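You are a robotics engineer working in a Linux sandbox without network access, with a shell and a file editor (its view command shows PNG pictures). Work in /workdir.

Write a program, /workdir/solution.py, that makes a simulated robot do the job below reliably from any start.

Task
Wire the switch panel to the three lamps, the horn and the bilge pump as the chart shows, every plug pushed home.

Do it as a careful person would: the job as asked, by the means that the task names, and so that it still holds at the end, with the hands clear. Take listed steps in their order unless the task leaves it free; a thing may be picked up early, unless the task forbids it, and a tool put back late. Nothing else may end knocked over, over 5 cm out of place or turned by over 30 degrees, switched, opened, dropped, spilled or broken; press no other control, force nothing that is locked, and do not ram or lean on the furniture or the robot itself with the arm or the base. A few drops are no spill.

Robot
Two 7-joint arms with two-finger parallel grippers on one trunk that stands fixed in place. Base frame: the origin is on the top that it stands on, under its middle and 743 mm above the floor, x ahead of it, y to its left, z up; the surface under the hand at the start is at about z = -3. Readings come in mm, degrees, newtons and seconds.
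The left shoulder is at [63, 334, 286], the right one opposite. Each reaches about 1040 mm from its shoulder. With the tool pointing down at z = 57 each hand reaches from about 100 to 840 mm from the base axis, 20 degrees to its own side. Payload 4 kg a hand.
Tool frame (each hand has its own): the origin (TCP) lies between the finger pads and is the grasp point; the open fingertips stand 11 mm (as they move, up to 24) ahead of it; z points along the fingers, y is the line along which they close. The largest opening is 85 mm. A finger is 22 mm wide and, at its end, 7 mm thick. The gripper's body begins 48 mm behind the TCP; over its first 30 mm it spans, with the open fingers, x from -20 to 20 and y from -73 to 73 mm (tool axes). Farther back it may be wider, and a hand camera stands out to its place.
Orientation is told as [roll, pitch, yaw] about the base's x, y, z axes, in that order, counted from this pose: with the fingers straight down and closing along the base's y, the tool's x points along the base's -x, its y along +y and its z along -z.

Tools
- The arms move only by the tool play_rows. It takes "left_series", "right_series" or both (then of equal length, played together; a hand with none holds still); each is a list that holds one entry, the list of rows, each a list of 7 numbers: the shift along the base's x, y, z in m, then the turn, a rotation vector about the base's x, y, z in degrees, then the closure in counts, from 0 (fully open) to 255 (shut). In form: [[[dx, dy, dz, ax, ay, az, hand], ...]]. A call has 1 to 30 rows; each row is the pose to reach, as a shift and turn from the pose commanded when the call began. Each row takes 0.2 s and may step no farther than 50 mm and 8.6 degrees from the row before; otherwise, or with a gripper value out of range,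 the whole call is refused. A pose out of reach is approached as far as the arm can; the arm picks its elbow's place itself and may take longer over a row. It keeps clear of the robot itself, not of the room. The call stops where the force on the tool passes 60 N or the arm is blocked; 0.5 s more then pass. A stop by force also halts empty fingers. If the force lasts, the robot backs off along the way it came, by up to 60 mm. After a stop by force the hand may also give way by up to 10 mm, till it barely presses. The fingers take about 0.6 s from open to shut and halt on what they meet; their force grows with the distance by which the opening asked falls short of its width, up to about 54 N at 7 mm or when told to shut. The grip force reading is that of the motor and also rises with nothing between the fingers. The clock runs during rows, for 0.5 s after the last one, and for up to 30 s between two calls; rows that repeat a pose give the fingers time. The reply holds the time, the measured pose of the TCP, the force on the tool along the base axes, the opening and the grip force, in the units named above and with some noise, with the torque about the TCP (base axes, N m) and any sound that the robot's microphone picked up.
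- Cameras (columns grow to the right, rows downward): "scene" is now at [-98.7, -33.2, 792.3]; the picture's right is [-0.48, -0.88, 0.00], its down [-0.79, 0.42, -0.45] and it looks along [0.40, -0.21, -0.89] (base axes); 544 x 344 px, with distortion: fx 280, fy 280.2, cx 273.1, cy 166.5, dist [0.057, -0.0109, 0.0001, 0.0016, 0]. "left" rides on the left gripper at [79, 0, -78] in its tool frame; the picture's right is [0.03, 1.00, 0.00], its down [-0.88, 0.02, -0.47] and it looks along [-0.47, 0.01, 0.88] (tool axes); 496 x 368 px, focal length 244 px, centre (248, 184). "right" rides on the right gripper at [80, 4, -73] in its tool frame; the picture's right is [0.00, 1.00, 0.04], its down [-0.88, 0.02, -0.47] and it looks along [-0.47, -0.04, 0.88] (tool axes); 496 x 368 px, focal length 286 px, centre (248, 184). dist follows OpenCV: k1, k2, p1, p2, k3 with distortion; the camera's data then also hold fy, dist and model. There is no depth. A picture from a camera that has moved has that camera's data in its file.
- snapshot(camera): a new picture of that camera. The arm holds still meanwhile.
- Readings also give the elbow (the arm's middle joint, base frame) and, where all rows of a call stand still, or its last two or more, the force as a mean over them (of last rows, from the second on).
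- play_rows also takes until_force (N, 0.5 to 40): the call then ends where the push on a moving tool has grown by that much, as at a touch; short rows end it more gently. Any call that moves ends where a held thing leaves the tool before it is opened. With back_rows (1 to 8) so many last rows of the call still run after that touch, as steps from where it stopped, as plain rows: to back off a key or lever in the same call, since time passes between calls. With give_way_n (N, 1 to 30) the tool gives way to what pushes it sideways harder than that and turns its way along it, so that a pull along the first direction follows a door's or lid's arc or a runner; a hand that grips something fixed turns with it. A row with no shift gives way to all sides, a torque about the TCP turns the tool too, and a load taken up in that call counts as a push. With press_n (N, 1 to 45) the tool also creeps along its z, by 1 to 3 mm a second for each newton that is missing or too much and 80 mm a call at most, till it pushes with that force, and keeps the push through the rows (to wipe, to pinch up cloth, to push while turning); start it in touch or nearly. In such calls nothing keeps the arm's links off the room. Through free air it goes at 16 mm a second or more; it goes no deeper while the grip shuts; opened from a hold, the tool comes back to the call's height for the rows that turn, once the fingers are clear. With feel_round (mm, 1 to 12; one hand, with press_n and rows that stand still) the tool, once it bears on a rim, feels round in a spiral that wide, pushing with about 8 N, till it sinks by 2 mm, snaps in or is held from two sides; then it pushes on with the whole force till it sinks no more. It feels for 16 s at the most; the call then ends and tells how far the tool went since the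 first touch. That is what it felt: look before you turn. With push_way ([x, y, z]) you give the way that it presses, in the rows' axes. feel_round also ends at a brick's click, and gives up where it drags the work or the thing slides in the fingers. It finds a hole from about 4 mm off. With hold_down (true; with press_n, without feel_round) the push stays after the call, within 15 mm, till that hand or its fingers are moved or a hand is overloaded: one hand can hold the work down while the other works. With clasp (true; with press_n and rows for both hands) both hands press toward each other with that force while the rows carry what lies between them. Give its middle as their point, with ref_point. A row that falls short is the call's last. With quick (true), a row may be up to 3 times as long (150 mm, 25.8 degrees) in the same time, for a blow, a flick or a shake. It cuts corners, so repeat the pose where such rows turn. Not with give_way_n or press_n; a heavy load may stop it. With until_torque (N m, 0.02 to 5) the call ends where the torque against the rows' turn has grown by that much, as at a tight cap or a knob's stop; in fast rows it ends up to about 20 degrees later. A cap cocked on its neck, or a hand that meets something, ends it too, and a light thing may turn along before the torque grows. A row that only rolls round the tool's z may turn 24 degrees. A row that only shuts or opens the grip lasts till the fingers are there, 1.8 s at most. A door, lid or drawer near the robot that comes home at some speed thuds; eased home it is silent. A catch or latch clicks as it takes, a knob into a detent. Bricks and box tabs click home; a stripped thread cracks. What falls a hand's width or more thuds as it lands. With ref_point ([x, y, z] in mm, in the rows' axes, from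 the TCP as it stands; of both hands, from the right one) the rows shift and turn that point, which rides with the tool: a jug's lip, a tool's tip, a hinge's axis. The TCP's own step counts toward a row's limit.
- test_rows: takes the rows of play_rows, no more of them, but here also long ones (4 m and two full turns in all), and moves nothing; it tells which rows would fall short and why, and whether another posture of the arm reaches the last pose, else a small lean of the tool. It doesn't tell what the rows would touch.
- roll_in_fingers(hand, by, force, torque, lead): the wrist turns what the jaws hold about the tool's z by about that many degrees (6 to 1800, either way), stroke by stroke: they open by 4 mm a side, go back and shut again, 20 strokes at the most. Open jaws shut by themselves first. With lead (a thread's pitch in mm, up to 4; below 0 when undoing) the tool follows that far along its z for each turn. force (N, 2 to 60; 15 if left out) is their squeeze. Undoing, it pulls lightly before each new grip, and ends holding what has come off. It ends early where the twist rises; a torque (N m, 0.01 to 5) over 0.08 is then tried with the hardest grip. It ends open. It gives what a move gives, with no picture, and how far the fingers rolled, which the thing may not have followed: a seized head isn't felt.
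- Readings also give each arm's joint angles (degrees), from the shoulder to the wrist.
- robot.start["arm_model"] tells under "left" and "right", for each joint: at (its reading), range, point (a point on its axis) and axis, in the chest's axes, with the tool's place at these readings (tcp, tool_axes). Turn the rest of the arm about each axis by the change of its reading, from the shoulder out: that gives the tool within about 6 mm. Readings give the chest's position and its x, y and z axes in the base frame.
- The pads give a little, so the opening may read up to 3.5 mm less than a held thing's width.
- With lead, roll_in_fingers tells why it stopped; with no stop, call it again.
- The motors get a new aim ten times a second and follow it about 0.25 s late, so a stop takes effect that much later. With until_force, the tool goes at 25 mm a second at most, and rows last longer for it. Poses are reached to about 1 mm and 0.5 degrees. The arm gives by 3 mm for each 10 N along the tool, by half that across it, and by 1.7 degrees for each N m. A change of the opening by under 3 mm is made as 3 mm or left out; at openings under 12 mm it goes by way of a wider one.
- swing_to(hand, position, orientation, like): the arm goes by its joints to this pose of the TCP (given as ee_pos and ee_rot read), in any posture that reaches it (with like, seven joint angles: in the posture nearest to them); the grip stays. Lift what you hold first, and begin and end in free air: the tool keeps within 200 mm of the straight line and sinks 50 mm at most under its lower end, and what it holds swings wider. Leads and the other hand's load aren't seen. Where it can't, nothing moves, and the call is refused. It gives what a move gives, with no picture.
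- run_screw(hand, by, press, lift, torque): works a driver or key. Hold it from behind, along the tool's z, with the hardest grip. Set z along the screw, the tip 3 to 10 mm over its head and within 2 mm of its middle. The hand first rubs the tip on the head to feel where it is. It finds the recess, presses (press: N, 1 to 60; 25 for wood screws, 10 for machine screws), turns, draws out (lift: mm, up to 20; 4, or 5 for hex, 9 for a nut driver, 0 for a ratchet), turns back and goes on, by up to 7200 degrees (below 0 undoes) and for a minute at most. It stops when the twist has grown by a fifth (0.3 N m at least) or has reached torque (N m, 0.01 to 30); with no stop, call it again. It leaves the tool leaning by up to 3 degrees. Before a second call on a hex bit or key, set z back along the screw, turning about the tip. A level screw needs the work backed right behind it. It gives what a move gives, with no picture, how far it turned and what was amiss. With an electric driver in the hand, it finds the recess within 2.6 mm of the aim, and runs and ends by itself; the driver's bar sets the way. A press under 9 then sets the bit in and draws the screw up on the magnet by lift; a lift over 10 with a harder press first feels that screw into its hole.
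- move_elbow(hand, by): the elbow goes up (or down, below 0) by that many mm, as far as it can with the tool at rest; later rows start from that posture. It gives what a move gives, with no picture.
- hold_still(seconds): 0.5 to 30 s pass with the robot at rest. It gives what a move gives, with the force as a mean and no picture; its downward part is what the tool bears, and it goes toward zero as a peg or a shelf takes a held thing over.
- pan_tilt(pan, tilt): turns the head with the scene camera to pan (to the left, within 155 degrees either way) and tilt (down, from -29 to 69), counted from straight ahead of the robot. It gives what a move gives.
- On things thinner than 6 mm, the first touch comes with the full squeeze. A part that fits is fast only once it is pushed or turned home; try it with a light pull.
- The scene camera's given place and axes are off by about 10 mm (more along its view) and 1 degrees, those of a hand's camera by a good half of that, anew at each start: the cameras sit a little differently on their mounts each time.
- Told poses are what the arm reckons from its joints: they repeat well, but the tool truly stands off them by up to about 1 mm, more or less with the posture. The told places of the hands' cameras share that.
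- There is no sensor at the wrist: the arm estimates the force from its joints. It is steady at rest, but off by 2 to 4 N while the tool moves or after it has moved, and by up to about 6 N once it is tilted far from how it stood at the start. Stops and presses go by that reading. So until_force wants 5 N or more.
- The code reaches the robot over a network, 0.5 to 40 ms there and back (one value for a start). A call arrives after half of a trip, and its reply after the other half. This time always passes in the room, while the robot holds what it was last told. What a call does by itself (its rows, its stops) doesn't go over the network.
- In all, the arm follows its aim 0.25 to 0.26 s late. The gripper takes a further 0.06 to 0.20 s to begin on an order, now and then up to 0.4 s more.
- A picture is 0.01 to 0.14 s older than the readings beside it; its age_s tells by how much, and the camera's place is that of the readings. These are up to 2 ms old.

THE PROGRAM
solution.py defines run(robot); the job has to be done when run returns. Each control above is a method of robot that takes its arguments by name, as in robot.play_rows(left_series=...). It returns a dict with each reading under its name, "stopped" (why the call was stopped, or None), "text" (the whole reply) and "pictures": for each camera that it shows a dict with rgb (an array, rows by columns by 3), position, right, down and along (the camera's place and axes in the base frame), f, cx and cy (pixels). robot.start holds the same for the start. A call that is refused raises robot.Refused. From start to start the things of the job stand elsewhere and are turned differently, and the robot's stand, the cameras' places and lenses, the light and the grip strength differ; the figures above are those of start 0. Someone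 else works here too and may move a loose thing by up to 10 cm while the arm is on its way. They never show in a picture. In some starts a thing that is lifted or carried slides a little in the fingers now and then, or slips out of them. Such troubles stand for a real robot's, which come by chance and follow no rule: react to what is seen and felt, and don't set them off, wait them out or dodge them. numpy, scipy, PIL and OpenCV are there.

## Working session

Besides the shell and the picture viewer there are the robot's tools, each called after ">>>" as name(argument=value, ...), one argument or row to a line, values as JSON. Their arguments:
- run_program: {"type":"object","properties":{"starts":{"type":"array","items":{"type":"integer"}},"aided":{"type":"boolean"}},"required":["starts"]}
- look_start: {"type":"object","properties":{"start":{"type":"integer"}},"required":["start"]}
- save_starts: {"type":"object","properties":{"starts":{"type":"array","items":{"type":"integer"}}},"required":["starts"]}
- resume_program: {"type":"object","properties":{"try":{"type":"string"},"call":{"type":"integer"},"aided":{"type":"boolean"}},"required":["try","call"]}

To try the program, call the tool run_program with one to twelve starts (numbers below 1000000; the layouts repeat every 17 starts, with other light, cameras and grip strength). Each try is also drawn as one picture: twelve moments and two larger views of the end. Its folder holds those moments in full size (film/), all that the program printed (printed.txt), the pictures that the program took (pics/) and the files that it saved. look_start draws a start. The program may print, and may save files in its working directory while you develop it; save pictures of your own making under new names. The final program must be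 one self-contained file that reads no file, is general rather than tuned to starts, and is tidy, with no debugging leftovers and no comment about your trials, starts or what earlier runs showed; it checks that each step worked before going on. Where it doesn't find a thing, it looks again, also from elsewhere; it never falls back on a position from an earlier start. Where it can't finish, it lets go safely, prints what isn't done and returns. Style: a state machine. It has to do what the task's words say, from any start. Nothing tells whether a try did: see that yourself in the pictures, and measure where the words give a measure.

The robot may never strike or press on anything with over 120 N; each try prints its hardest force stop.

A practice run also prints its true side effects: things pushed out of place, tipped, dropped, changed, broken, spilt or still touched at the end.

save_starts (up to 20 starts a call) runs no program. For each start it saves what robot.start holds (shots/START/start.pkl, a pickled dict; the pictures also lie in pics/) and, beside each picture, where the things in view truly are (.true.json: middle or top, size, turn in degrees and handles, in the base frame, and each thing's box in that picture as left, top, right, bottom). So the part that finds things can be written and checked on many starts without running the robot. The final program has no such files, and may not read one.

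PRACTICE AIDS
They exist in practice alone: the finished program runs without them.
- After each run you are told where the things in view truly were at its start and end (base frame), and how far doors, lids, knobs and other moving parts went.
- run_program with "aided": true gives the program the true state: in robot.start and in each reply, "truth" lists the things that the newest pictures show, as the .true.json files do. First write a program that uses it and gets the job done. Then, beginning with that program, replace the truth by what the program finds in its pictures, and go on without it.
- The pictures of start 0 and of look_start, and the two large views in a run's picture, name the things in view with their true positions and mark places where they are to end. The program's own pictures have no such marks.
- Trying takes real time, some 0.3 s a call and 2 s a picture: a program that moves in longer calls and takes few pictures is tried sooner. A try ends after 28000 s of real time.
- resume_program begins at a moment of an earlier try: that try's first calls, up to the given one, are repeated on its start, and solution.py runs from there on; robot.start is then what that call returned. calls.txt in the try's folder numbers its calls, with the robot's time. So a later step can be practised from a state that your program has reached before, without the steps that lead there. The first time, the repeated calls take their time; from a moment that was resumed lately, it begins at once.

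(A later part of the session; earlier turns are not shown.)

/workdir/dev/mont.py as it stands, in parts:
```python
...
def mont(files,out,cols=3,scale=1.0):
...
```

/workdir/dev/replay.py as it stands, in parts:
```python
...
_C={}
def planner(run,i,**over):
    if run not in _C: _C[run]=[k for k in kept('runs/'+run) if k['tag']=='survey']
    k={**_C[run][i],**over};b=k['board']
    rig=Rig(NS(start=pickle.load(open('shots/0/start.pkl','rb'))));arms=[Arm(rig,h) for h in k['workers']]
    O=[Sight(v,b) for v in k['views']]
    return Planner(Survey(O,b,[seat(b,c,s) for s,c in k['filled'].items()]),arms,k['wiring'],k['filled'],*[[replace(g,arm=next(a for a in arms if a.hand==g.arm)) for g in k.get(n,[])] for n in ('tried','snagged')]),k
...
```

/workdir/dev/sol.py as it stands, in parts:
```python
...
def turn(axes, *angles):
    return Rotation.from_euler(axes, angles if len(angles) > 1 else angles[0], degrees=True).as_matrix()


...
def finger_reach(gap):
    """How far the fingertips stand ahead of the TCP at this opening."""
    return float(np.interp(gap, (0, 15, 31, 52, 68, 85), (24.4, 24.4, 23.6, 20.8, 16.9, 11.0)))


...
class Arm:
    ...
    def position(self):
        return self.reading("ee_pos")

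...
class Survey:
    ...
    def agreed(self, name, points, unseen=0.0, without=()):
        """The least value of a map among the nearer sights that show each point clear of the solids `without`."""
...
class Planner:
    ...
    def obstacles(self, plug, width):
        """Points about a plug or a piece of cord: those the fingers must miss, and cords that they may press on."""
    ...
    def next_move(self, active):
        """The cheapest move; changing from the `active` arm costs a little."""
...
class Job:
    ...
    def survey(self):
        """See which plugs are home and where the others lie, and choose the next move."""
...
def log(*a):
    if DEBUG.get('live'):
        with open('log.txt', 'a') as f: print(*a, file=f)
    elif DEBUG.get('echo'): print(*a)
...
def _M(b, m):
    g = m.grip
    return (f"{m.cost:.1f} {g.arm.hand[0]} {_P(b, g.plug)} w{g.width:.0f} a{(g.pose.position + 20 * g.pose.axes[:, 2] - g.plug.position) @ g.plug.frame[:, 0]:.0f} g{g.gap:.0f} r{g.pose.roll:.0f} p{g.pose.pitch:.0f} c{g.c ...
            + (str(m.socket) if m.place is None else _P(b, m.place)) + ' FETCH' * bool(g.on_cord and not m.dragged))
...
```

```bash
cd /workdir && sed -n 225,262p runs/049_start72351/calls.txt | cut -c1-260; ls runs/049_start72351 runs/049_start72351/pics | head -90 | tr '\n' ' '; for r in 051 052 053; do echo; ls runs/${r}_start72351; cat runs/${r}_start72351/printed.txt | head -20 | cut -c1-250; done
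```

```text
225 377.6 s move_elbow
226 377.7 s snapshot
227 378.4 s play_rows
228 380.9 s play_rows
229 382.4 s play_rows
230 383.2 s play_rows
231 384.7 s play_rows
232 385.9 s play_rows
233 388.7 s play_rows
234 390.8 s play_rows
235 391.9 s play_rows
236 391.9 s snapshot
237 393.6 s play_rows
238 393.6 s snapshot
239 395.9 s play_rows
240 395.9 s snapshot
241 397.7 s play_rows
242 397.7 s snapshot
243 402.5 s play_rows
244 404.4 s play_rows
245 404.4 s snapshot
246 405.3 s play_rows
247 407.8 s play_rows
248 410.0 s play_rows
249 411.1 s play_rows
250 413.9 s play_rows
251 416.4 s play_rows
252 418.3 s play_rows
253 420.4 s play_rows
254 421.3 s play_rows
255 421.3 s snapshot
256 423.1 s play_rows
257 423.1 s snapshot
258 425.4 s play_rows
259 425.4 s snapshot
260 427.6 s play_rows
261 427.6 s snapshot
262 433.2 s play_rows
runs/049_start72351: calls.txt film film.png pics printed.txt solution.py  runs/049_start72351/pics: 000_left.json 000_left.png 000_right.json 000_right.png 000_scene.json 000_scene.png 001_scene.json 001_scene.png 009_scene.json 009_scene.png 014_right.json 014_right.png 016_right.json 016_right.png 020_right.json 020_right.png 022_right.json 022_right.png 024_right.json 024_right.png 028_right.json 028_right.png 030_right.json 030_right.png 041_left.json 041_left.png 044_left.json 044_left.png 047_left.json 047_left.png 050_left.json 050_left.png 052_left.json 052_left.png 054_left.json 054_left.png 058_left.json 058_left.png 063_left.json 063_left.png 065_left.json 065_left.png 069_left.json 069_left.png 071_left.json 071_left.png 075_left.json 075_left.png 077_left.json 077_left.png 079_left.json 079_left.png 082_left.json 082_left.png 086_left.json 086_left.png 089_left.json 089_left.png 091_left.json 091_left.png 093_left.json 093_left.png 096_left.json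 096_left.png 108_left.json 108_left.png 116_left.json 116_left.png 119_left.json 119_left.png 121_left.json 121_left.png 123_left.json 123_left.png 127_left.json 127_left.png 134_left.json 134_left.png 141_left.json 141_left.png 143_left.json 
calls.txt
film
film.png
kept.pkl
log.txt
pics
printed.txt
solution.py
All five leads are wired.

calls.txt
film
film.png
pics
printed.txt
solution.py
stopped in row 1 (right hand): the force on the tool passed its limit at 73 N (the readings are from after the stop); the commanded pose is now the measured one [('left_ee_pos', [338.1, 524.6, 349.9]), ('left_ee_rot', [0.1, 0.0, 0.3]), ('left_contact

calls.txt
film
film.png
printed.txt
solution.py
[259.8, -105.2, 22.7] 27.2
249 2.9 39.1 184 | 249 3.6 16.3 None | 249 2.5 83.1 None | 252 2.5 82.5 None | 252 2.5 83.2 None | 252 2.5 82.6 None | 255 2.5 82.9 None | 255 2.5 82.8 None | 255 2.5 83.0 None | 249 3.6 14.9 None | 252 2.5 82.8 None | 255 2.5 82.9 None | 249 3.6 19.
```

```bash
cd /workdir && cat dev/build.sh dev/replay.py dev/debug.py dev/resume.py dev/rbuild.sh
```

```text
#!/bin/bash
# dev/build.sh [final|EXTRA.py] : solution.py from src/*.py; lines ending in "# DEBUG" and dev/debug.py only in dev builds
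cd /workdir
if [ "$1" = final ]; then cat src/*.py | grep -v '# DEBUG$' > solution.py
else cat src/*.py dev/debug.py $1 > solution.py; fi
cat src/*.py dev/debug.py > dev/sol.py
python3 -m py_compile solution.py
import sys,pickle,time;sys.path.insert(0,'dev')
from sol import *
import sol
from types import SimpleNamespace as NS
_C={}
def planner(run,i,**over):
    if run not in _C: _C[run]=[k for k in kept('runs/'+run) if k['tag']=='survey']
    k={**_C[run][i],**over};b=k['board']
    rig=Rig(NS(start=pickle.load(open('shots/0/start.pkl','rb'))));arms=[Arm(rig,h) for h in k['workers']]
    O=[Sight(v,b) for v in k['views']]
    return Planner(Survey(O,b,[seat(b,c,s) for s,c in k['filled'].items()]),arms,k['wiring'],k['filled'],*[[replace(g,arm=next(a for a in arms if a.hand==g.arm)) for g in k.get(n,[])] for n in ('tried','snagged')]),k
if __name__=='__main__':
    for a in sys.argv[1:]:
        r,i=a.split(':');P,k=planner(r,int(i));t=time.time();P.next_move(P.arms[0]);print(a,'%.1fs'%(time.time()-t),sorted(k['filled']),len(P.survey.plugs))
        for m in sorted(DEBUG['moves'],key=lambda m:m.cost)[:2]:print('   ',sol._M(P.board,m))

import re as _re, pickle as _pickle, time as _time, os as _os, dataclasses as _dc
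np.set_printoptions(precision=1, suppress=True, linewidth=200)
DEBUG = {'n': 0, 'truth': None, 'pic': 0}
def log(*a):
    if DEBUG.get('live'):
        with open('log.txt', 'a') as f: print(*a, file=f)
    elif DEBUG.get('echo'): print(*a)
def plain(o):
    if _dc.is_dataclass(o): return {'__cls': type(o).__name__, **{k: plain(v) for k, v in vars(o).items()}}
    if isinstance(o, dict): return {k: plain(v) for k, v in o.items()}
    if isinstance(o, (list, tuple)): return type(o)(plain(v) for v in o)
    return o
def unplain(o):
    if isinstance(o, dict):
        d = {k: unplain(v) for k, v in o.items() if k != '__cls'}
        if '__cls' in o:
            c = globals()[o['__cls']]; x = c.__new__(c); x.__dict__.update(d); return x
        return d
    if isinstance(o, (list, tuple)): return type(o)(unplain(v) for v in o)
    return o
def keep(tag, **k):
    if DEBUG.get('live'):
        with open('kept.pkl', 'ab') as f: _pickle.dump(plain(dict(tag=tag, n=DEBUG['n'], truth=DEBUG['truth'], **k)), f)
def kept(run):
    out = []
    with open(f'{run}/kept.pkl', 'rb') as f:
        while True:
            try: out.append(unplain(_pickle.load(f)))
            except (EOFError, _pickle.UnpicklingError): return out
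def trace_call(control, a, r):
    DEBUG['n'] += 1
    if r.get('truth'): DEBUG['truth'] = r['truth']
    if 'clock' not in r: return
    for line in r['text'].splitlines():
        if not _re.match(r'(clock|left_|right_|chest |head pan|stops so far|stopped|heard|(left|right) joints allow)', line):
            log(' TEXT', f"#{DEBUG['n']}", line[:200])
            if 'lean' in line and DEBUG.get('live'): print('LEANT', DEBUG['n'], line[:100])
    h = a.get('hand') or ('left' if 'left_series' in a else 'right')
    extra = {k: v for k, v in r.items() if 'heard' in k or 'went' in k or 'reach' in k}
    log(f"   #{DEBUG['n']} t{r['clock']} {control[:5]} {h[0]}", r[h+'_ee_pos'], r[h+'_ee_rot'], 'F', r[h+'_contact_force'], 'g', r[h+'_finger_gap'],
        'q', ','.join(str(int(x)) for x in r[h+'_joint angles']), 'sw', int(swivel_of(h, r)),
        [k for k in a if 'series' not in k and control == 'play_rows'] or '', (r['stopped'] or '')[:110], extra or '')
def _P(b, p): return f"{p.colour[0]}({','.join(str(int(round(x))) for x in b.local(p.position))} h{wrap(p.heading-b.heading):.0f} p{p.pitch:.0f} L{p.likeness:.2f})"
def _true(p):
    T = [t for t in DEBUG['truth'] or [] if t['name'] == p.colour + ' plug']
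    if not T: return ''
    t = min(T, key=lambda t: np.linalg.norm(t['centre'] - p.position))
    return f"true-est {(t['centre'] - p.position) @ turn('z', p.heading)} yaw {wrap(t['yaw'] + 90 - p.heading):.0f} tilt {t.get('tilt')}"
def _M(b, m):
    g = m.grip
    return (f"{m.cost:.1f} {g.arm.hand[0]} {_P(b, g.plug)} w{g.width:.0f} a{(g.pose.position + 20 * g.pose.axes[:, 2] - g.plug.position) @ g.plug.frame[:, 0]:.0f} g{g.gap:.0f} r{g.pose.roll:.0f} p{g.pose.pitch:.0f} c{g.cost:.1f} -> "
            + (str(m.socket) if m.place is None else _P(b, m.place)) + ' FETCH' * bool(g.on_cord and not m.dragged))
def log_moves(pl, moves):
    log(' plugs', *[_P(pl.board, p) for p in pl.survey.plugs]); DEBUG['moves'] = moves
def log_move(job): log(' MOVE', _M(job.board, job.move))
def log_fit(job, p): log(' fit', _P(job.board, p), _true(p))
def log_held(job, sight):
    a = job.arm; p = Plug(job.move.grip.plug.colour, a.position + a.axes @ job.hold, job.board.heading)
    f = fit_plug([sight], job.board, p, (2.0, 0, 0, 0, 0))
    log(' held', job.hold, 'seen dx %.1f L%.2f' % ((f.position - p.position) @ p.frame[:, 0], f.likeness), _true(p))
    keep('held', view=sight.view, plug=p, board=job.board)
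def _G(g): return replace(g, arm=g.arm.hand)
def keep_survey(job, sights):
    keep('survey', views=[s.view for s in sights], board=job.board, filled=job.filled, wiring=job.wiring, tried=[_G(g) for g in job.tried], snagged=[_G(g) for g in job.snagged],
         workers=[a.hand for a in job.workers], mounts=job.mounts, hand=job.arm.hand)

# resume at an early call first (saves /workdir/view/calib.pkl), then at the late call
def run(robot):
    DEBUG['live'] = True
    robot.start['pictures'] = {h: robot.snapshot(camera=h)['pictures'][h] for h in ('left', 'right', 'scene')}
    job = Job(robot)
    if robot.start['clock'] < 30:
        def sv():
            _pickle.dump(plain(dict(board=job.board, mounts=job.mounts, wiring=job.wiring)), open('calib.pkl', 'wb')); return State.END
        job.survey = sv
    else:
        def lo():
            vars(job).update(unplain(_pickle.loads(CALIB)))
            job.workers = [arm for arm in reversed(job.arms) if job.board.local(arm.shoulder)[0] < 0]
            job.arm = min(job.workers, key=lambda a: a.position[1] * a.side)
            for a in job.arms: a.barred = a.hand + ' hand out of reach' in robot.start['text']; a.pose = a.wound(a.pose)
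            return State.RECOVER
        cs = job.check_seats
        def first(sights):
            job.snapped = {k: c for c, ks in job.wiring.items() for k in ks}
            cs(sights); job.snapped = dict(job.filled); log(' RESUMED with', job.filled); job.check_seats = cs
        job.locate, job.check_seats = lo, first
    job.run()
#!/bin/bash
# dev/rbuild.sh [runs/NNN_startX/calib.pkl]
cd /workdir; cp dev/resume.py /tmp/resume.py
[ -n "$1" ] && python3 -c "print('CALIB =', open('$1','rb').read())" >> /tmp/resume.py
dev/build.sh /tmp/resume.py
```

```bash
cd /workdir && grep -n "MOVE\|TROUBLE\|passed its" runs/051_start72351/log.txt | cut -c1-200; ls runs/049_start72351/pics | grep -E '^2(3[6-9]|4|5)' | tr '\n' ' '; cat dev/mont.py; grep -l "passed its" runs/0[2-5]*/log.txt | xargs grep -n "passed its" | cut -c1-260
```

```text
75: MOVE 5.0 l w(-116,-115,8 h-10 p0 L0.93) w15 a-4 g29 r0 p0 c0.6 -> w(-222,-76,8 h-15 p0 L0.00)
97: MOVE 4.1 l w(-117,-153,8 h-14 p0 L0.94) w15 a-4 g27 r0 p0 c0.9 -> w(-222,-156,8 h-15 p0 L0.00)
120: MOVE 0.9 l b(-52,-209,8 h-10 p0 L0.88) w15 a-4 g27 r0 p0 c0.9 -> 3
127:TROUBLE the fingers met something on the way down
137: MOVE 1.7 r b(-53,-208,8 h-10 p0 L0.88) w15 a-0 g27 r0 p5 c1.7 -> 3
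148:TROUBLE the socket is out of reach with this hold
168: MOVE 0.7 r b(-196,-22,8 h25 p0 L0.89) w15 a-4 g27 r0 p0 c0.7 -> 3
210: MOVE -5.4 l b(-130,-188,8 h-36 p0 L0.89) w15 a-4 g29 r0 p0 c0.6 -> 8
258: MOVE 0.7 l g(-116,-15,8 h-42 p0 L0.89) w15 a-4 g29 r0 p0 c0.6 -> 9
299: MOVE -4.7 l g(-115,-52,10 h60 p0 L0.89) w15 a-4 g29 r0 p0 c1.3 -> 4
342: MOVE 4.5 l y(-72,308,8 h-10 p0 L0.88) w15 a-4 g29 r0 p0 c0.5 -> y(-134,436,8 h-15 p0 L0.00)
366: MOVE 3.7 r y(-124,292,8 h-32 p0 L0.89) w15 a-4 g29 r0 p0 c0.7 -> y(-174,292,8 h-30 p0 L0.00)
394: MOVE 0.5 l r(-116,182,8 h15 p0 L0.90) w15 a-4 g29 r0 p0 c0.5 -> 5
439: MOVE -5.5 l r(-103,165,8 h-61 p0 L0.89) w15 a-4 g29 r0 p0 c0.5 -> 0
481: MOVE 0.6 l w(-202,-58,8 h10 p0 L0.93) w15 a-4 g29 r0 p0 c0.6 -> 7
520: MOVE -5.4 l w(-167,-21,8 h-97 p0 L0.93) w15 a-4 g29 r0 p0 c0.6 -> 2
560: MOVE 0.7 r y(-173,292,8 h-31 p0 L0.90) w15 a-4 g29 r0 p0 c0.7 -> 1
605: MOVE -5.1 r y(-132,264,8 h73 p0 L0.91) w15 a-4 g27 r0 p0 c0.9 -> 6
248_left.json 248_left.png 250_left.json 250_left.png 252_left.json 252_left.png 254_left.json 254_left.png import sys,cv2,numpy as np
def mont(files,out,cols=3,scale=1.0):
    ims=[cv2.imread(f) if isinstance(f,str) else f for f in files]
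    ims=[cv2.resize(i,None,fx=scale,fy=scale,interpolation=cv2.INTER_CUBIC if scale>1 else cv2.INTER_AREA) for i in ims]
    h=max(i.shape[0] for i in ims); w=max(i.shape[1] for i in ims)
    rows=(len(ims)+cols-1)//cols
    M=np.zeros((rows*h,cols*w,3),np.uint8)
    for k,i in enumerate(ims):
        if i.ndim==2: i=cv2.cvtColor(i,cv2.COLOR_GRAY2BGR)
        M[k//cols*h:k//cols*h+i.shape[0],k%cols*w:k%cols*w+i.shape[1]]=i
    cv2.imwrite(out,M)
if __name__=='__main__':
    mont(sys.argv[4:],sys.argv[1],int(sys.argv[2]),float(sys.argv[3]))
runs/027_start119065/log.txt:627:   #558 t959.3 play_ l [585.2, 73.4, 31.0] [0.1, -1.7, 2.0] F [-2.2, 0.7, 0.9] g 18.2 q 1,66,-56,75,-122,-66,-64 sw 50 ['until_force'] stopped in row 1 (left hand): the force on the tool passed its limit at 60 N (the readings a
runs/038_start69825/log.txt:291:   #266 t460.8 play_ r [271.8, -119.0, 31.9] [-0.1, 0.1, -110.7] F [-1.8, -0.2, 2.4] g 15.9 q 0,57,-69,132,-104,-54,127 sw 54 ['until_force'] stopped in row 21 (right hand): the force on the tool passed its limit at 108 N (the r
runs/044_start620808/log.txt:607:   #531 t855.2 play_ l [230.4, 71.8, 29.1] [0.1, 0.2, -141.9] F [1.1, -1.4, 1.3] g 14.8 q 16,50,-60,130,-108,-45,13 sw 43 ['until_force'] stopped in row 1 (left hand): the force on the tool passed its limit at 60 N (the reading
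```

```bash
cd /workdir && ls runs/049_start72351/pics | grep png | awk -F_ '$1>225 && $1<285' | tr '\n' ' '; echo; sed -n 618,630p runs/027_start119065/log.txt | cut -c1-230; echo; sed -n 598,610p runs/044_start620808/log.txt | cut -c1-230; echo; sed -n 275,293p runs/038_start69825/log.txt | cut -c1-230; cat runs/052_start72351/printed.txt | cut -c1-1500
```

```text
248_left.png 250_left.png 252_left.png 254_left.png 262_right.png 272_right.png 274_right.png 276_right.png 279_right.png 282_right.png 
GRASP
   #551 t948.8 move_ l [220.5, 73.9, 254.2] [0.1, 5.1, -84.4] F [-2.1, 0.7, 1.4] g 84.7 q 1,41,-98,109,-140,-86,-25 sw 56   
   #552 t950.9 play_ l [445.6, 73.6, 163.2] [-0.1, 2.2, -31.0] F [-1.9, 1.4, 2.1] g 30.4 q -4,52,-72,91,-130,-76,-44 sw 54   
   #553 t952.8 play_ l [585.9, 73.4, 80.5] [-0.1, 0.1, 2.0] F [-1.7, -1.0, 2.1] g 30.4 q 0,63,-58,71,-127,-72,-60 sw 51   
 fit g(-111,158,8 h87 p-2 L0.90) 
   #555 t954.4 play_ l [583.8, 73.0, 72.5] [0.1, -1.6, 3.0] F [-2.0, 1.1, 1.9] g 30.4 q 0,62,-57,74,-125,-69,-64 sw 49   
   #556 t956.9 play_ l [585.0, 73.3, 22.1] [0.1, -1.6, 3.0] F [-1.8, 2.5, 3.2] g 30.4 q 1,67,-55,75,-122,-65,-66 sw 50 ['until_force']  
   #557 t958.2 play_ l [584.9, 73.2, 22.2] [0.1, -1.6, 2.0] F [-0.7, 0.7, 1.5] g 16.3 q 1,67,-55,75,-122,-65,-65 sw 50   
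CARRY
   #558 t959.3 play_ l [585.2, 73.4, 31.0] [0.1, -1.7, 2.0] F [-2.2, 0.7, 0.9] g 18.2 q 1,66,-56,75,-122,-66,-64 sw 50 ['until_force'] stopped in row 1 (left hand): the force on the tool passed its limit at 60 N (the readings are 
TROUBLE the cord holds the plug back
RECOVER
LAY_DOWN

 MOVE -5.0 l b(-143,-251,8 h-58 p0 L0.85) w15 a-4 g29 r0 p0 c1.0 -> 8
GRASP
   #525 t847.2 play_ l [420.8, 78.8, 152.9] [7.2, 5.6, -118.1] F [0.8, -0.8, 0.7] g 29.3 q -2,43,-67,106,-124,-63,30 sw 43   
   #526 t849.1 play_ l [228.8, 72.7, 76.4] [0.3, 0.0, -141.1] F [1.3, -0.3, 2.0] g 29.3 q 10,46,-69,129,-118,-50,20 sw 45   
 fit b(-143,-251,8 h-58 p0 L0.92) 
   #528 t850.0 play_ l [229.4, 72.6, 68.4] [0.3, -0.1, -141.0] F [1.2, -0.1, 0.8] g 29.3 q 11,46,-67,129,-117,-49,19 sw 45   
   #529 t852.5 play_ l [229.3, 73.2, 18.2] [-0.2, 0.3, -141.0] F [2.7, 0.2, 1.3] g 29.3 q 17,52,-58,131,-105,-44,10 sw 43 ['until_force']  
   #530 t854.0 play_ l [229.2, 72.3, 18.3] [0.0, 0.1, -141.1] F [1.1, -3.5, 2.4] g 15.5 q 17,52,-58,131,-105,-44,10 sw 43   
CARRY
   #531 t855.2 play_ l [230.4, 71.8, 29.1] [0.1, 0.2, -141.9] F [1.1, -1.4, 1.3] g 14.8 q 16,50,-60,130,-108,-45,13 sw 43 ['until_force'] stopped in row 1 (left hand): the force on the tool passed its limit at 60 N (the readings a
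   #532 t857.5 play_ l [228.6, 71.9, 72.7] [0.4, 0.1, -140.6] F [-0.2, -3.1, -0.6] g 15.3 q 11,45,-67,129,-118,-48,19 sw 44 ['until_force']  
   #533 t858.2 play_ l [229.1, 71.7, 73.8] [0.5, -0.1, -140.4] F [-0.7, -4.5, -2.4] g 15.3 q 11,45,-67,129,-118,-48,19 sw 44 ['until_force']  
   #534 t862.2 play_ l [280.8, 15.8, 70.3] [-0.9, -0.1, -86.9] F [-0.4, -1.8, -2.3] g 14.8 q 18,44,-54,115,-130,-47,-15 sw 36 ['until_force'] stopped in row 9 (left hand): the held thing left the tool; the commanded pose is now th

   #254 t417.9 play_ r [272.4, -119.7, 16.8] [-0.1, -1.0, -111.1] F [-1.3, -0.4, 1.6] g 15.9 q 0,63,-71,132,-100,-60,124 sw 59   
CARRY
   #255 t420.7 play_ r [272.5, -120.1, 75.1] [-0.1, -1.0, -111.2] F [-0.8, -1.2, -0.5] g 15.9 q -4,56,-80,129,-113,-63,131 sw 59 ['until_force']  
   #256 t421.5 play_ r [272.3, -120.0, 74.7] [-0.1, -1.0, -111.1] F [-0.8, -1.3, -0.4] g 15.9 q -4,56,-80,129,-113,-63,131 sw 59 ['until_force']  
   #257 t427.7 play_ r [258.2, -261.5, 74.9] [5.2, -3.2, 139.4] F [-0.9, 1.1, 0.9] g 15.9 q -28,38,-66,140,-126,-42,58 sw 38 ['until_force']  
   #258 t429.0 move_ r [258.1, -261.2, 74.7] [5.2, -3.2, 139.5] F [-1.1, 0.4, 0.9] g 15.9 q -31,50,-79,140,-119,-55,46 sw 54   
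   #259 t433.5 play_ r [249.6, -346.9, 74.3] [9.9, 1.9, 70.5] F [-1.5, -1.6, -0.5] g 15.9 q -53,40,-67,140,-129,-45,14 sw 40 ['until_force'] stopped in row 11 (right hand): the force on the tool changed by as much as was asked; th
TROUBLE the cord holds the plug back
RECOVER
LAY_DOWN
   #260 t434.2 play_ r [249.9, -347.0, 75.2] [9.9, 1.9, 71.0] F [-1.3, -1.4, -0.6] g 15.9 q -53,40,-68,140,-129,-46,15 sw 40 ['until_force']  
   #261 t440.8 play_ r [256.2, -271.9, 74.8] [8.3, 1.2, 129.1] F [-0.7, -2.8, -0.7] g 15.9 q -27,46,-75,140,-121,-55,36 sw 48 ['until_force']  
   #262 t447.3 play_ r [264.1, -198.7, 74.6] [3.8, 1.0, -172.5] F [0.4, -0.7, 1.0] g 15.9 q -13,54,-83,139,-111,-63,70 sw 59 ['until_force']  
   #263 t453.9 play_ r [271.1, -123.6, 75.4] [0.3, 0.6, -114.5] F [-0.8, -1.7, 0.4] g 15.9 q -5,64,-89,131,-108,-73,122 sw 71 ['until_force']  
   #264 t455.2 move_ r [271.3, -123.9, 75.5] [0.4, 0.6, -114.5] F [0.5, -0.8, 0.4] g 15.9 q -4,51,-77,131,-113,-57,129 sw 54   
   #265 t456.2 play_ r [271.9, -119.2, 75.1] [0.4, 0.6, -110.6] F [-1.3, -1.4, 0.8] g 15.9 q -3,52,-77,131,-113,-58,132 sw 54 ['until_force']  
   #266 t460.8 play_ r [271.8, -119.0, 31.9] [-0.1, 0.1, -110.7] F [-1.8, -0.2, 2.4] g 15.9 q 0,57,-69,132,-104,-54,127 sw 54 ['until_force'] stopped in row 21 (right hand): the force on the tool passed its limit at 108 N (the rea
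   #267 t462.1 play_ r [271.8, -119.1, 32.0] [-0.1, 0.0, -110.7] F [-1.1, -0.4, 1.9] g 25.5 q 0,57,-69,132,-104,-54,127 sw 54   
   #268 t469.0 play_ r [272.5, -118.9, 192.1] [0.0, 0.1, -110.7] F [-1.2, -1.6, -1.3] g 25.5 q -14,43,-95,120,-133,-71,148 sw 55 ['until_force']  
stopped in row 1 (right hand): the force on the tool passed its limit at 73 N (the readings are from after the stop); the commanded pose is now the measured one [('left_ee_pos', [338.1, 524.6, 349.9]), ('left_ee_rot', [0.1, 0.0, 0.3]), ('left_contact_force', [-0.4, -0.3, -0.7]), ('left_finger_gap', 85.1), ('right_ee_pos', [261.8, -106.4, 38.6]), ('right_ee_rot', [-0.9, -0.5, 53.0]), ('right_contact_force', [1.0, 0.3, 6.3]), ('right_finger_gap', 2.1)]
```

```bash
cd /workdir && P=runs/049_start72351/pics && python3 dev/mont.py view/m.png 2 1.6 $P/248_left.png $P/254_left.png $P/262_right.png $P/272_right.png && cat $P/262_right.json | head -c 900
```

```text
{"position": [207.5, -191.8, 153.5], "right": [-0.7191, 0.693, 0.0508], "down": [0.6553, 0.6522, 0.381], "along": [0.2309, 0.3073, -0.9232], "f": 279.2, "cx": 248.0, "cy": 184.0, "age_s": 0.053}
```

View /workdir/view/m.png

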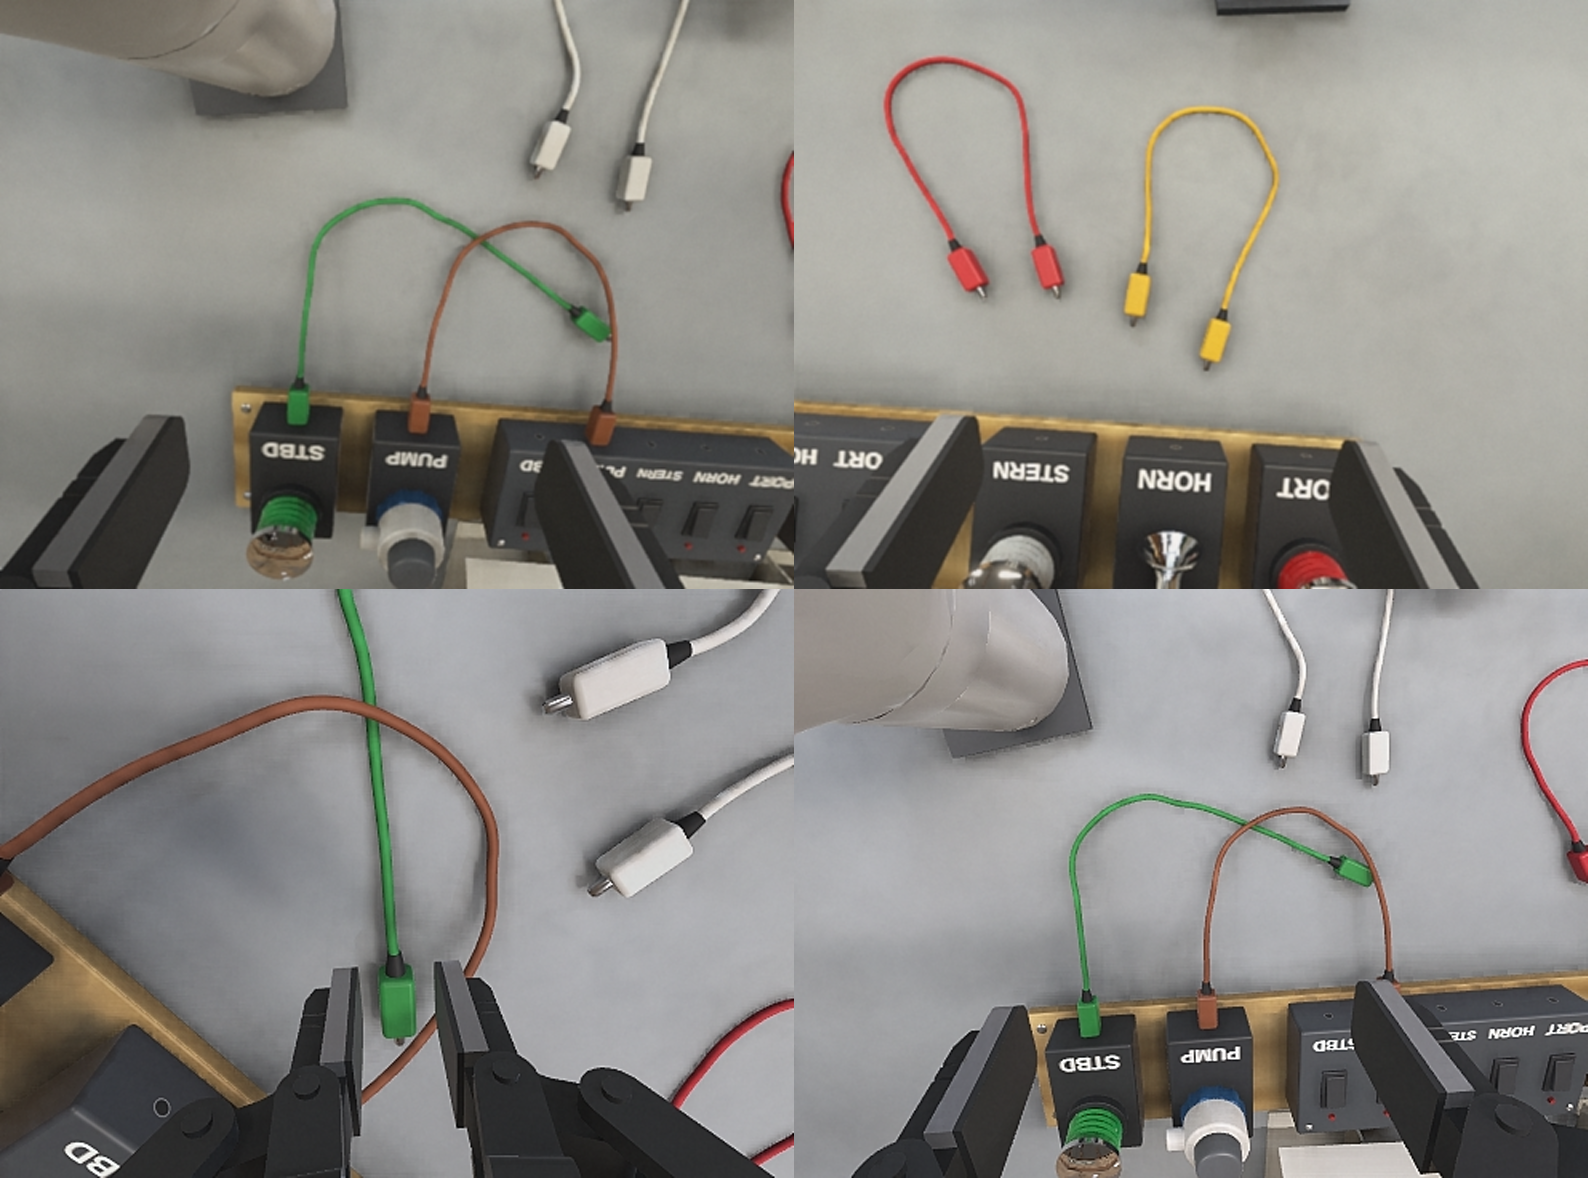

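```bash
cd /workdir && nproc && free -g | head -2 && dev/build.sh final && cat > dev/t_soft.py <<'EOF'
import os; os.environ['OMP_NUM_THREADS']=os.environ['OPENBLAS_NUM_THREADS']='1'
import sys,re,glob,pickle;sys.path.insert(0,'dev')
from replay import *
import replay
cv2.setNumThreads(1)
def clear(points,g):
    x,y,z=((points-g.pose.position)@g.pose.axes).T; above=finger_reach(g.gap)-z
    return np.maximum(np.abs(x)-11,np.abs(y)-g.gap/2-7-0.12*above)[above>-3].min(initial=8.0)
def one(run):
    txt=open(f'runs/{run}/log.txt').read().split('\nSURVEY\n')[1:]
    txt=[t for t in txt if ' plugs ' in t]; out=[]
    for i,t in enumerate(txt):
        try:P,k=planner(run,i)
        except IndexError: break
        m=P.next_move(next(a for a in P.arms if a.hand==k['hand']))
        if m is None: continue
        g=m.grip; plug=g.plug
        local=np.moveaxis(np.mgrid[3:49:5,-36:34:1.5,-33:34:1.5],0,-1)[...,(1,2,0)]
        pts=np.append(plug.position[:2],P.board.origin[2])+local@turn('z',plug.heading).T
        w=[np.zeros((0,3))]+[pts[P.survey.agreed(c,pts)>0.5] for c in set(P.filled.values())-{plug.colour}]
        o=P.obstacles(plug,g.width)
        logged=re.search(r' MOVE (.*)',t)
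        out.append(dict(run=run,i=i,move=sol._M(P.board,m),logged=logged and logged.group(1),wired=clear(np.vstack(w),g),soft=clear(o[1],g),cord=g.on_cord,trouble=re.findall('TROUBLE (.*)',t),stop=re.findall(r'limit at (\d+)',t)))
    replay._C.clear()
    return out
if __name__=='__main__':
    from multiprocessing import Pool
    runs=[os.path.basename(d) for n in sys.argv[2:] for d in sorted(glob.glob(f'runs/{n}_*'))]
    with Pool(os.cpu_count()) as p: R=sum(p.map(one,runs,1),[])
    pickle.dump(R,open(sys.argv[1],'wb')); print(len(R))
EOF
time timeout 570 python3 dev/t_soft.py /tmp/t.pkl 051
```

```text
2
               total        used        free      shared  buff/cache   available
Mem:               3           0           3           0           0           3
16
real	0m55.097s
user	0m53.360s
sys	0m1.606s
```

```bash
cd /workdir && ls -la /tmp/t.pkl dev/t_soft.py solution.py && pgrep -af t_soft; grep -c DEBUG solution.py; (nohup python3 dev/t_soft.py /tmp/soft_old.pkl 027 038 040 044 > /tmp/soft_old.txt 2>&1 &) ; sleep 5; pgrep -af t_soft
```

```text
-rw-r--r-- 1 agent agent  3684 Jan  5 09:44 /tmp/t.pkl
-rw-r--r-- 1 agent agent  1644 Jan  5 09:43 dev/t_soft.py
-rw-r--r-- 1 agent agent 97584 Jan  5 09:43 solution.py
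0
```

```bash
cd /workdir && mkdir -p old/v14 && cp solution.py old/v14/solution_untested.py && cat > solution.py <<'EOF'
def run(robot):
    robot.snapshot(camera='right')
    for c in (185, 197, 209, 221, 255):
        r = robot.play_rows(right_series=[[[0,0,0,0,0,0,c]]*2])
        print(c, r['right_ee_pos'], r['right_contact_force'], r['right_finger_gap'], r['right_grip_force'], (r['stopped'] or '')[60:80])
        robot.snapshot(camera='right')
EOF
```

```text
(no output)
```

>>> resume_program(
  try="049_start72351",
  call=247,
)

```text
start 72351: the program ran to its end; ended at 419 s after 11 calls; force stops 0; side effects: wire green lead a is still touched; wire brown lead is still touched; picture: runs/054_start72351/film.png
truly, at the start (base frame, mm): red lead middle [198.0, 122.0, -4.0]; red plug middle [300.0, 146.0, -1.0], turned -89.0 degrees; red plug middle [298.0, 101.0, -1.0], turned -88.0 degrees; yellow lead middle [246.0, 268.0, -5.0]; yellow plug middle [361.0, 263.0, -1.0], turned -111.0 degrees; yellow plug middle [324.0, 209.0, -1.0], turned -103.0 degrees; white lead middle [158.0, -160.0, -5.0]; white plug middle [254.0, -148.0, -1.0], turned -108.0 degrees; white plug middle [256.0, -190.0, -1.0], turned -107.0 degrees; brown lead middle [196.0, -227.0, -3.0]; brown plug middle [311.0, -255.0, -1.0], turned -113.0 degrees; brown plug middle [267.0, -274.0, -1.0], turned -101.0 degrees; green lead middle [219.0, 56.0, -5.0]; green plug middle [346.0, 75.0, -1.0], turned -104.0 degrees; green plug middle [269.0, -50.0, -1.0], turned -141.0 degrees; wiring chart middle [624.0, -26.0, 139.0], turned -101.0 degrees
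truly, at the end (base frame, mm): red lead middle [201.0, 89.0, -5.0]; red plug middle [299.0, 145.0, -1.0], turned -77.0 degrees; red plug middle [297.0, 88.0, -1.0], turned -65.0 degrees; yellow lead middle [246.0, 268.0, -5.0]; yellow plug middle [361.0, 263.0, -1.0], turned -111.0 degrees; yellow plug middle [324.0, 209.0, -1.0], turned -103.0 degrees; white lead middle [61.0, -101.0, -5.0]; white plug middle [173.0, -81.0, -1.0], turned -94.0 degrees; white plug middle [147.0, -143.0, -1.0], turned -111.0 degrees; brown lead middle [258.0, -158.0, 11.0]; brown plug middle [341.0, -243.0, 28.0], turned -99.0 degrees; green lead middle [216.0, -255.0, 3.0]; green plug middle [261.0, -105.0, 0.0], turned -37.0 degrees; green plug middle [327.0, -337.0, 28.0], turned -100.0 degrees; wiring chart middle [624.0, -26.0, 139.0], turned -101.0 degrees
185 [259.5, -105.4, 22.3] [1.3, 1.6, 2.1] 23.2 0.1 
197 [259.7, -105.4, 22.4] [1.9, 1.3, 1.7] 19.6 2.2 
209 [259.9, -105.5, 22.5] [2.3, 1.3, 1.2] 17.3 14.5 
221 [259.5, -105.1, 22.6] [1.0, 2.7, 1.6] 16.0 39.2 
255 [260.2, -105.9, 24.3] [1.1, -0.4, 7.3] 15.2 82.7
```

```bash
cd /workdir && cp old/v13/solution.py solution.py && ls runs/054_start72351/pics | grep png | tr '\n' ' ' && python3 - <<'EOF'
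import cv2,glob,sys
sys.path.insert(0,'dev')
from mont import mont
F=sorted(glob.glob('runs/054_start72351/pics/*right.png'))[-6:]
mont([cv2.imread(f)[130:330,130:370] for f in F],'view/m.png',3,2.2)
EOF
```

```text
288_right.png 290_right.png 292_right.png 294_right.png 296_right.png 298_right.png 
```

View /workdir/view/m.png

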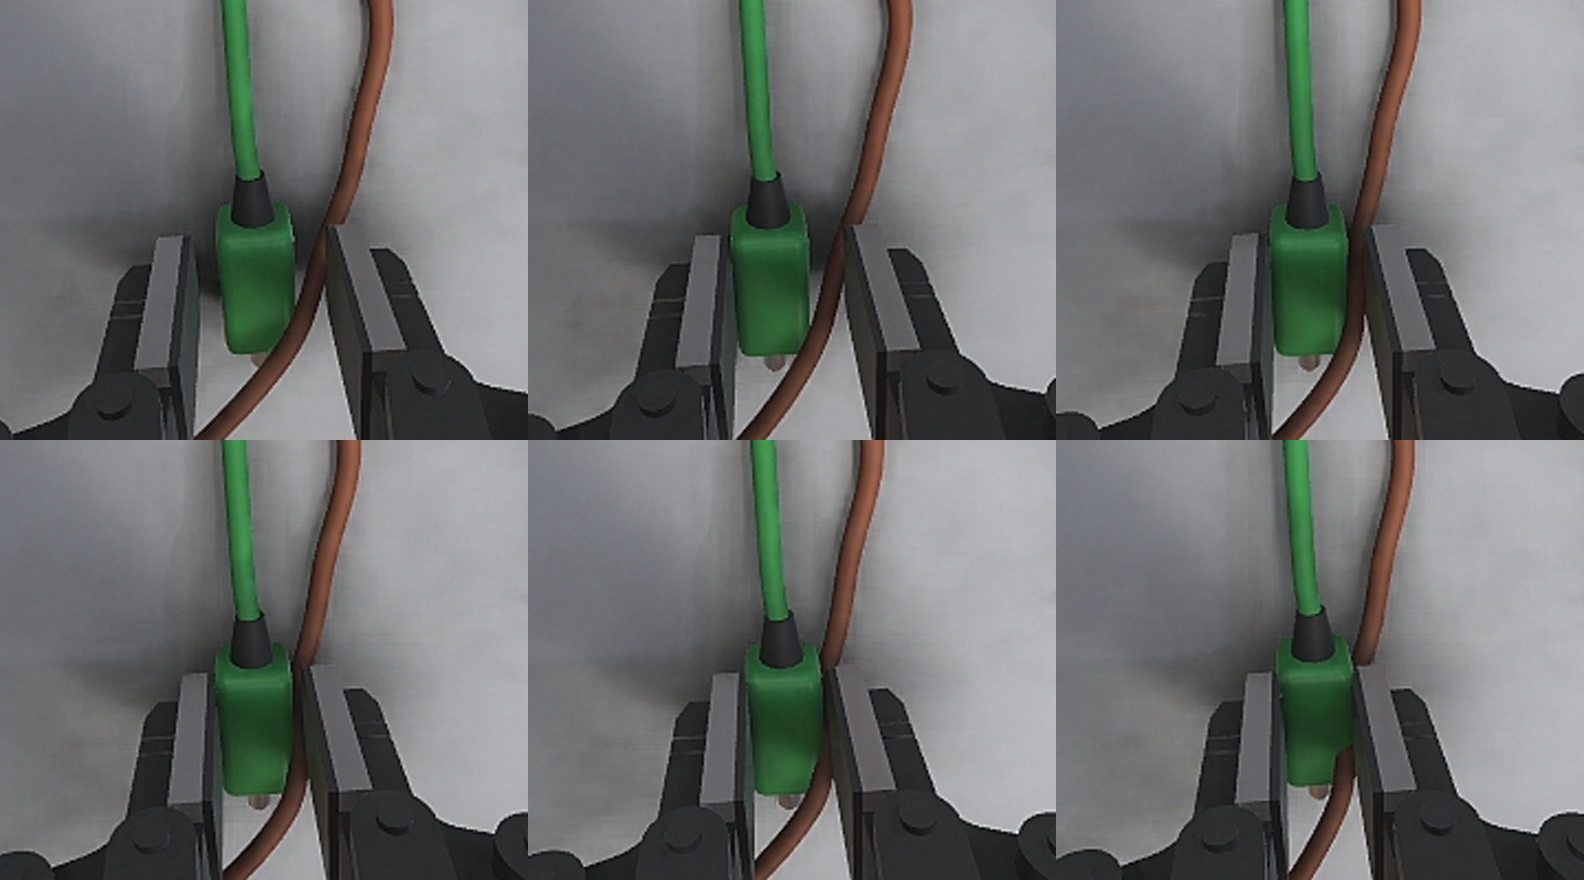

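```bash
cd /workdir; for i in $(seq 56); do pgrep -f t_soft >/dev/null || break; sleep 10; done; cat /tmp/soft_old.txt
```

```text
(no output)
```

```bash
cd /workdir && for i in $(seq 56); do [ -s /tmp/soft_old.txt ] && break; sleep 10; done; cat /tmp/soft_old.txt; pgrep -af "dev/t_soft.py /tmp" | cut -c1-120
```

```text
722
```

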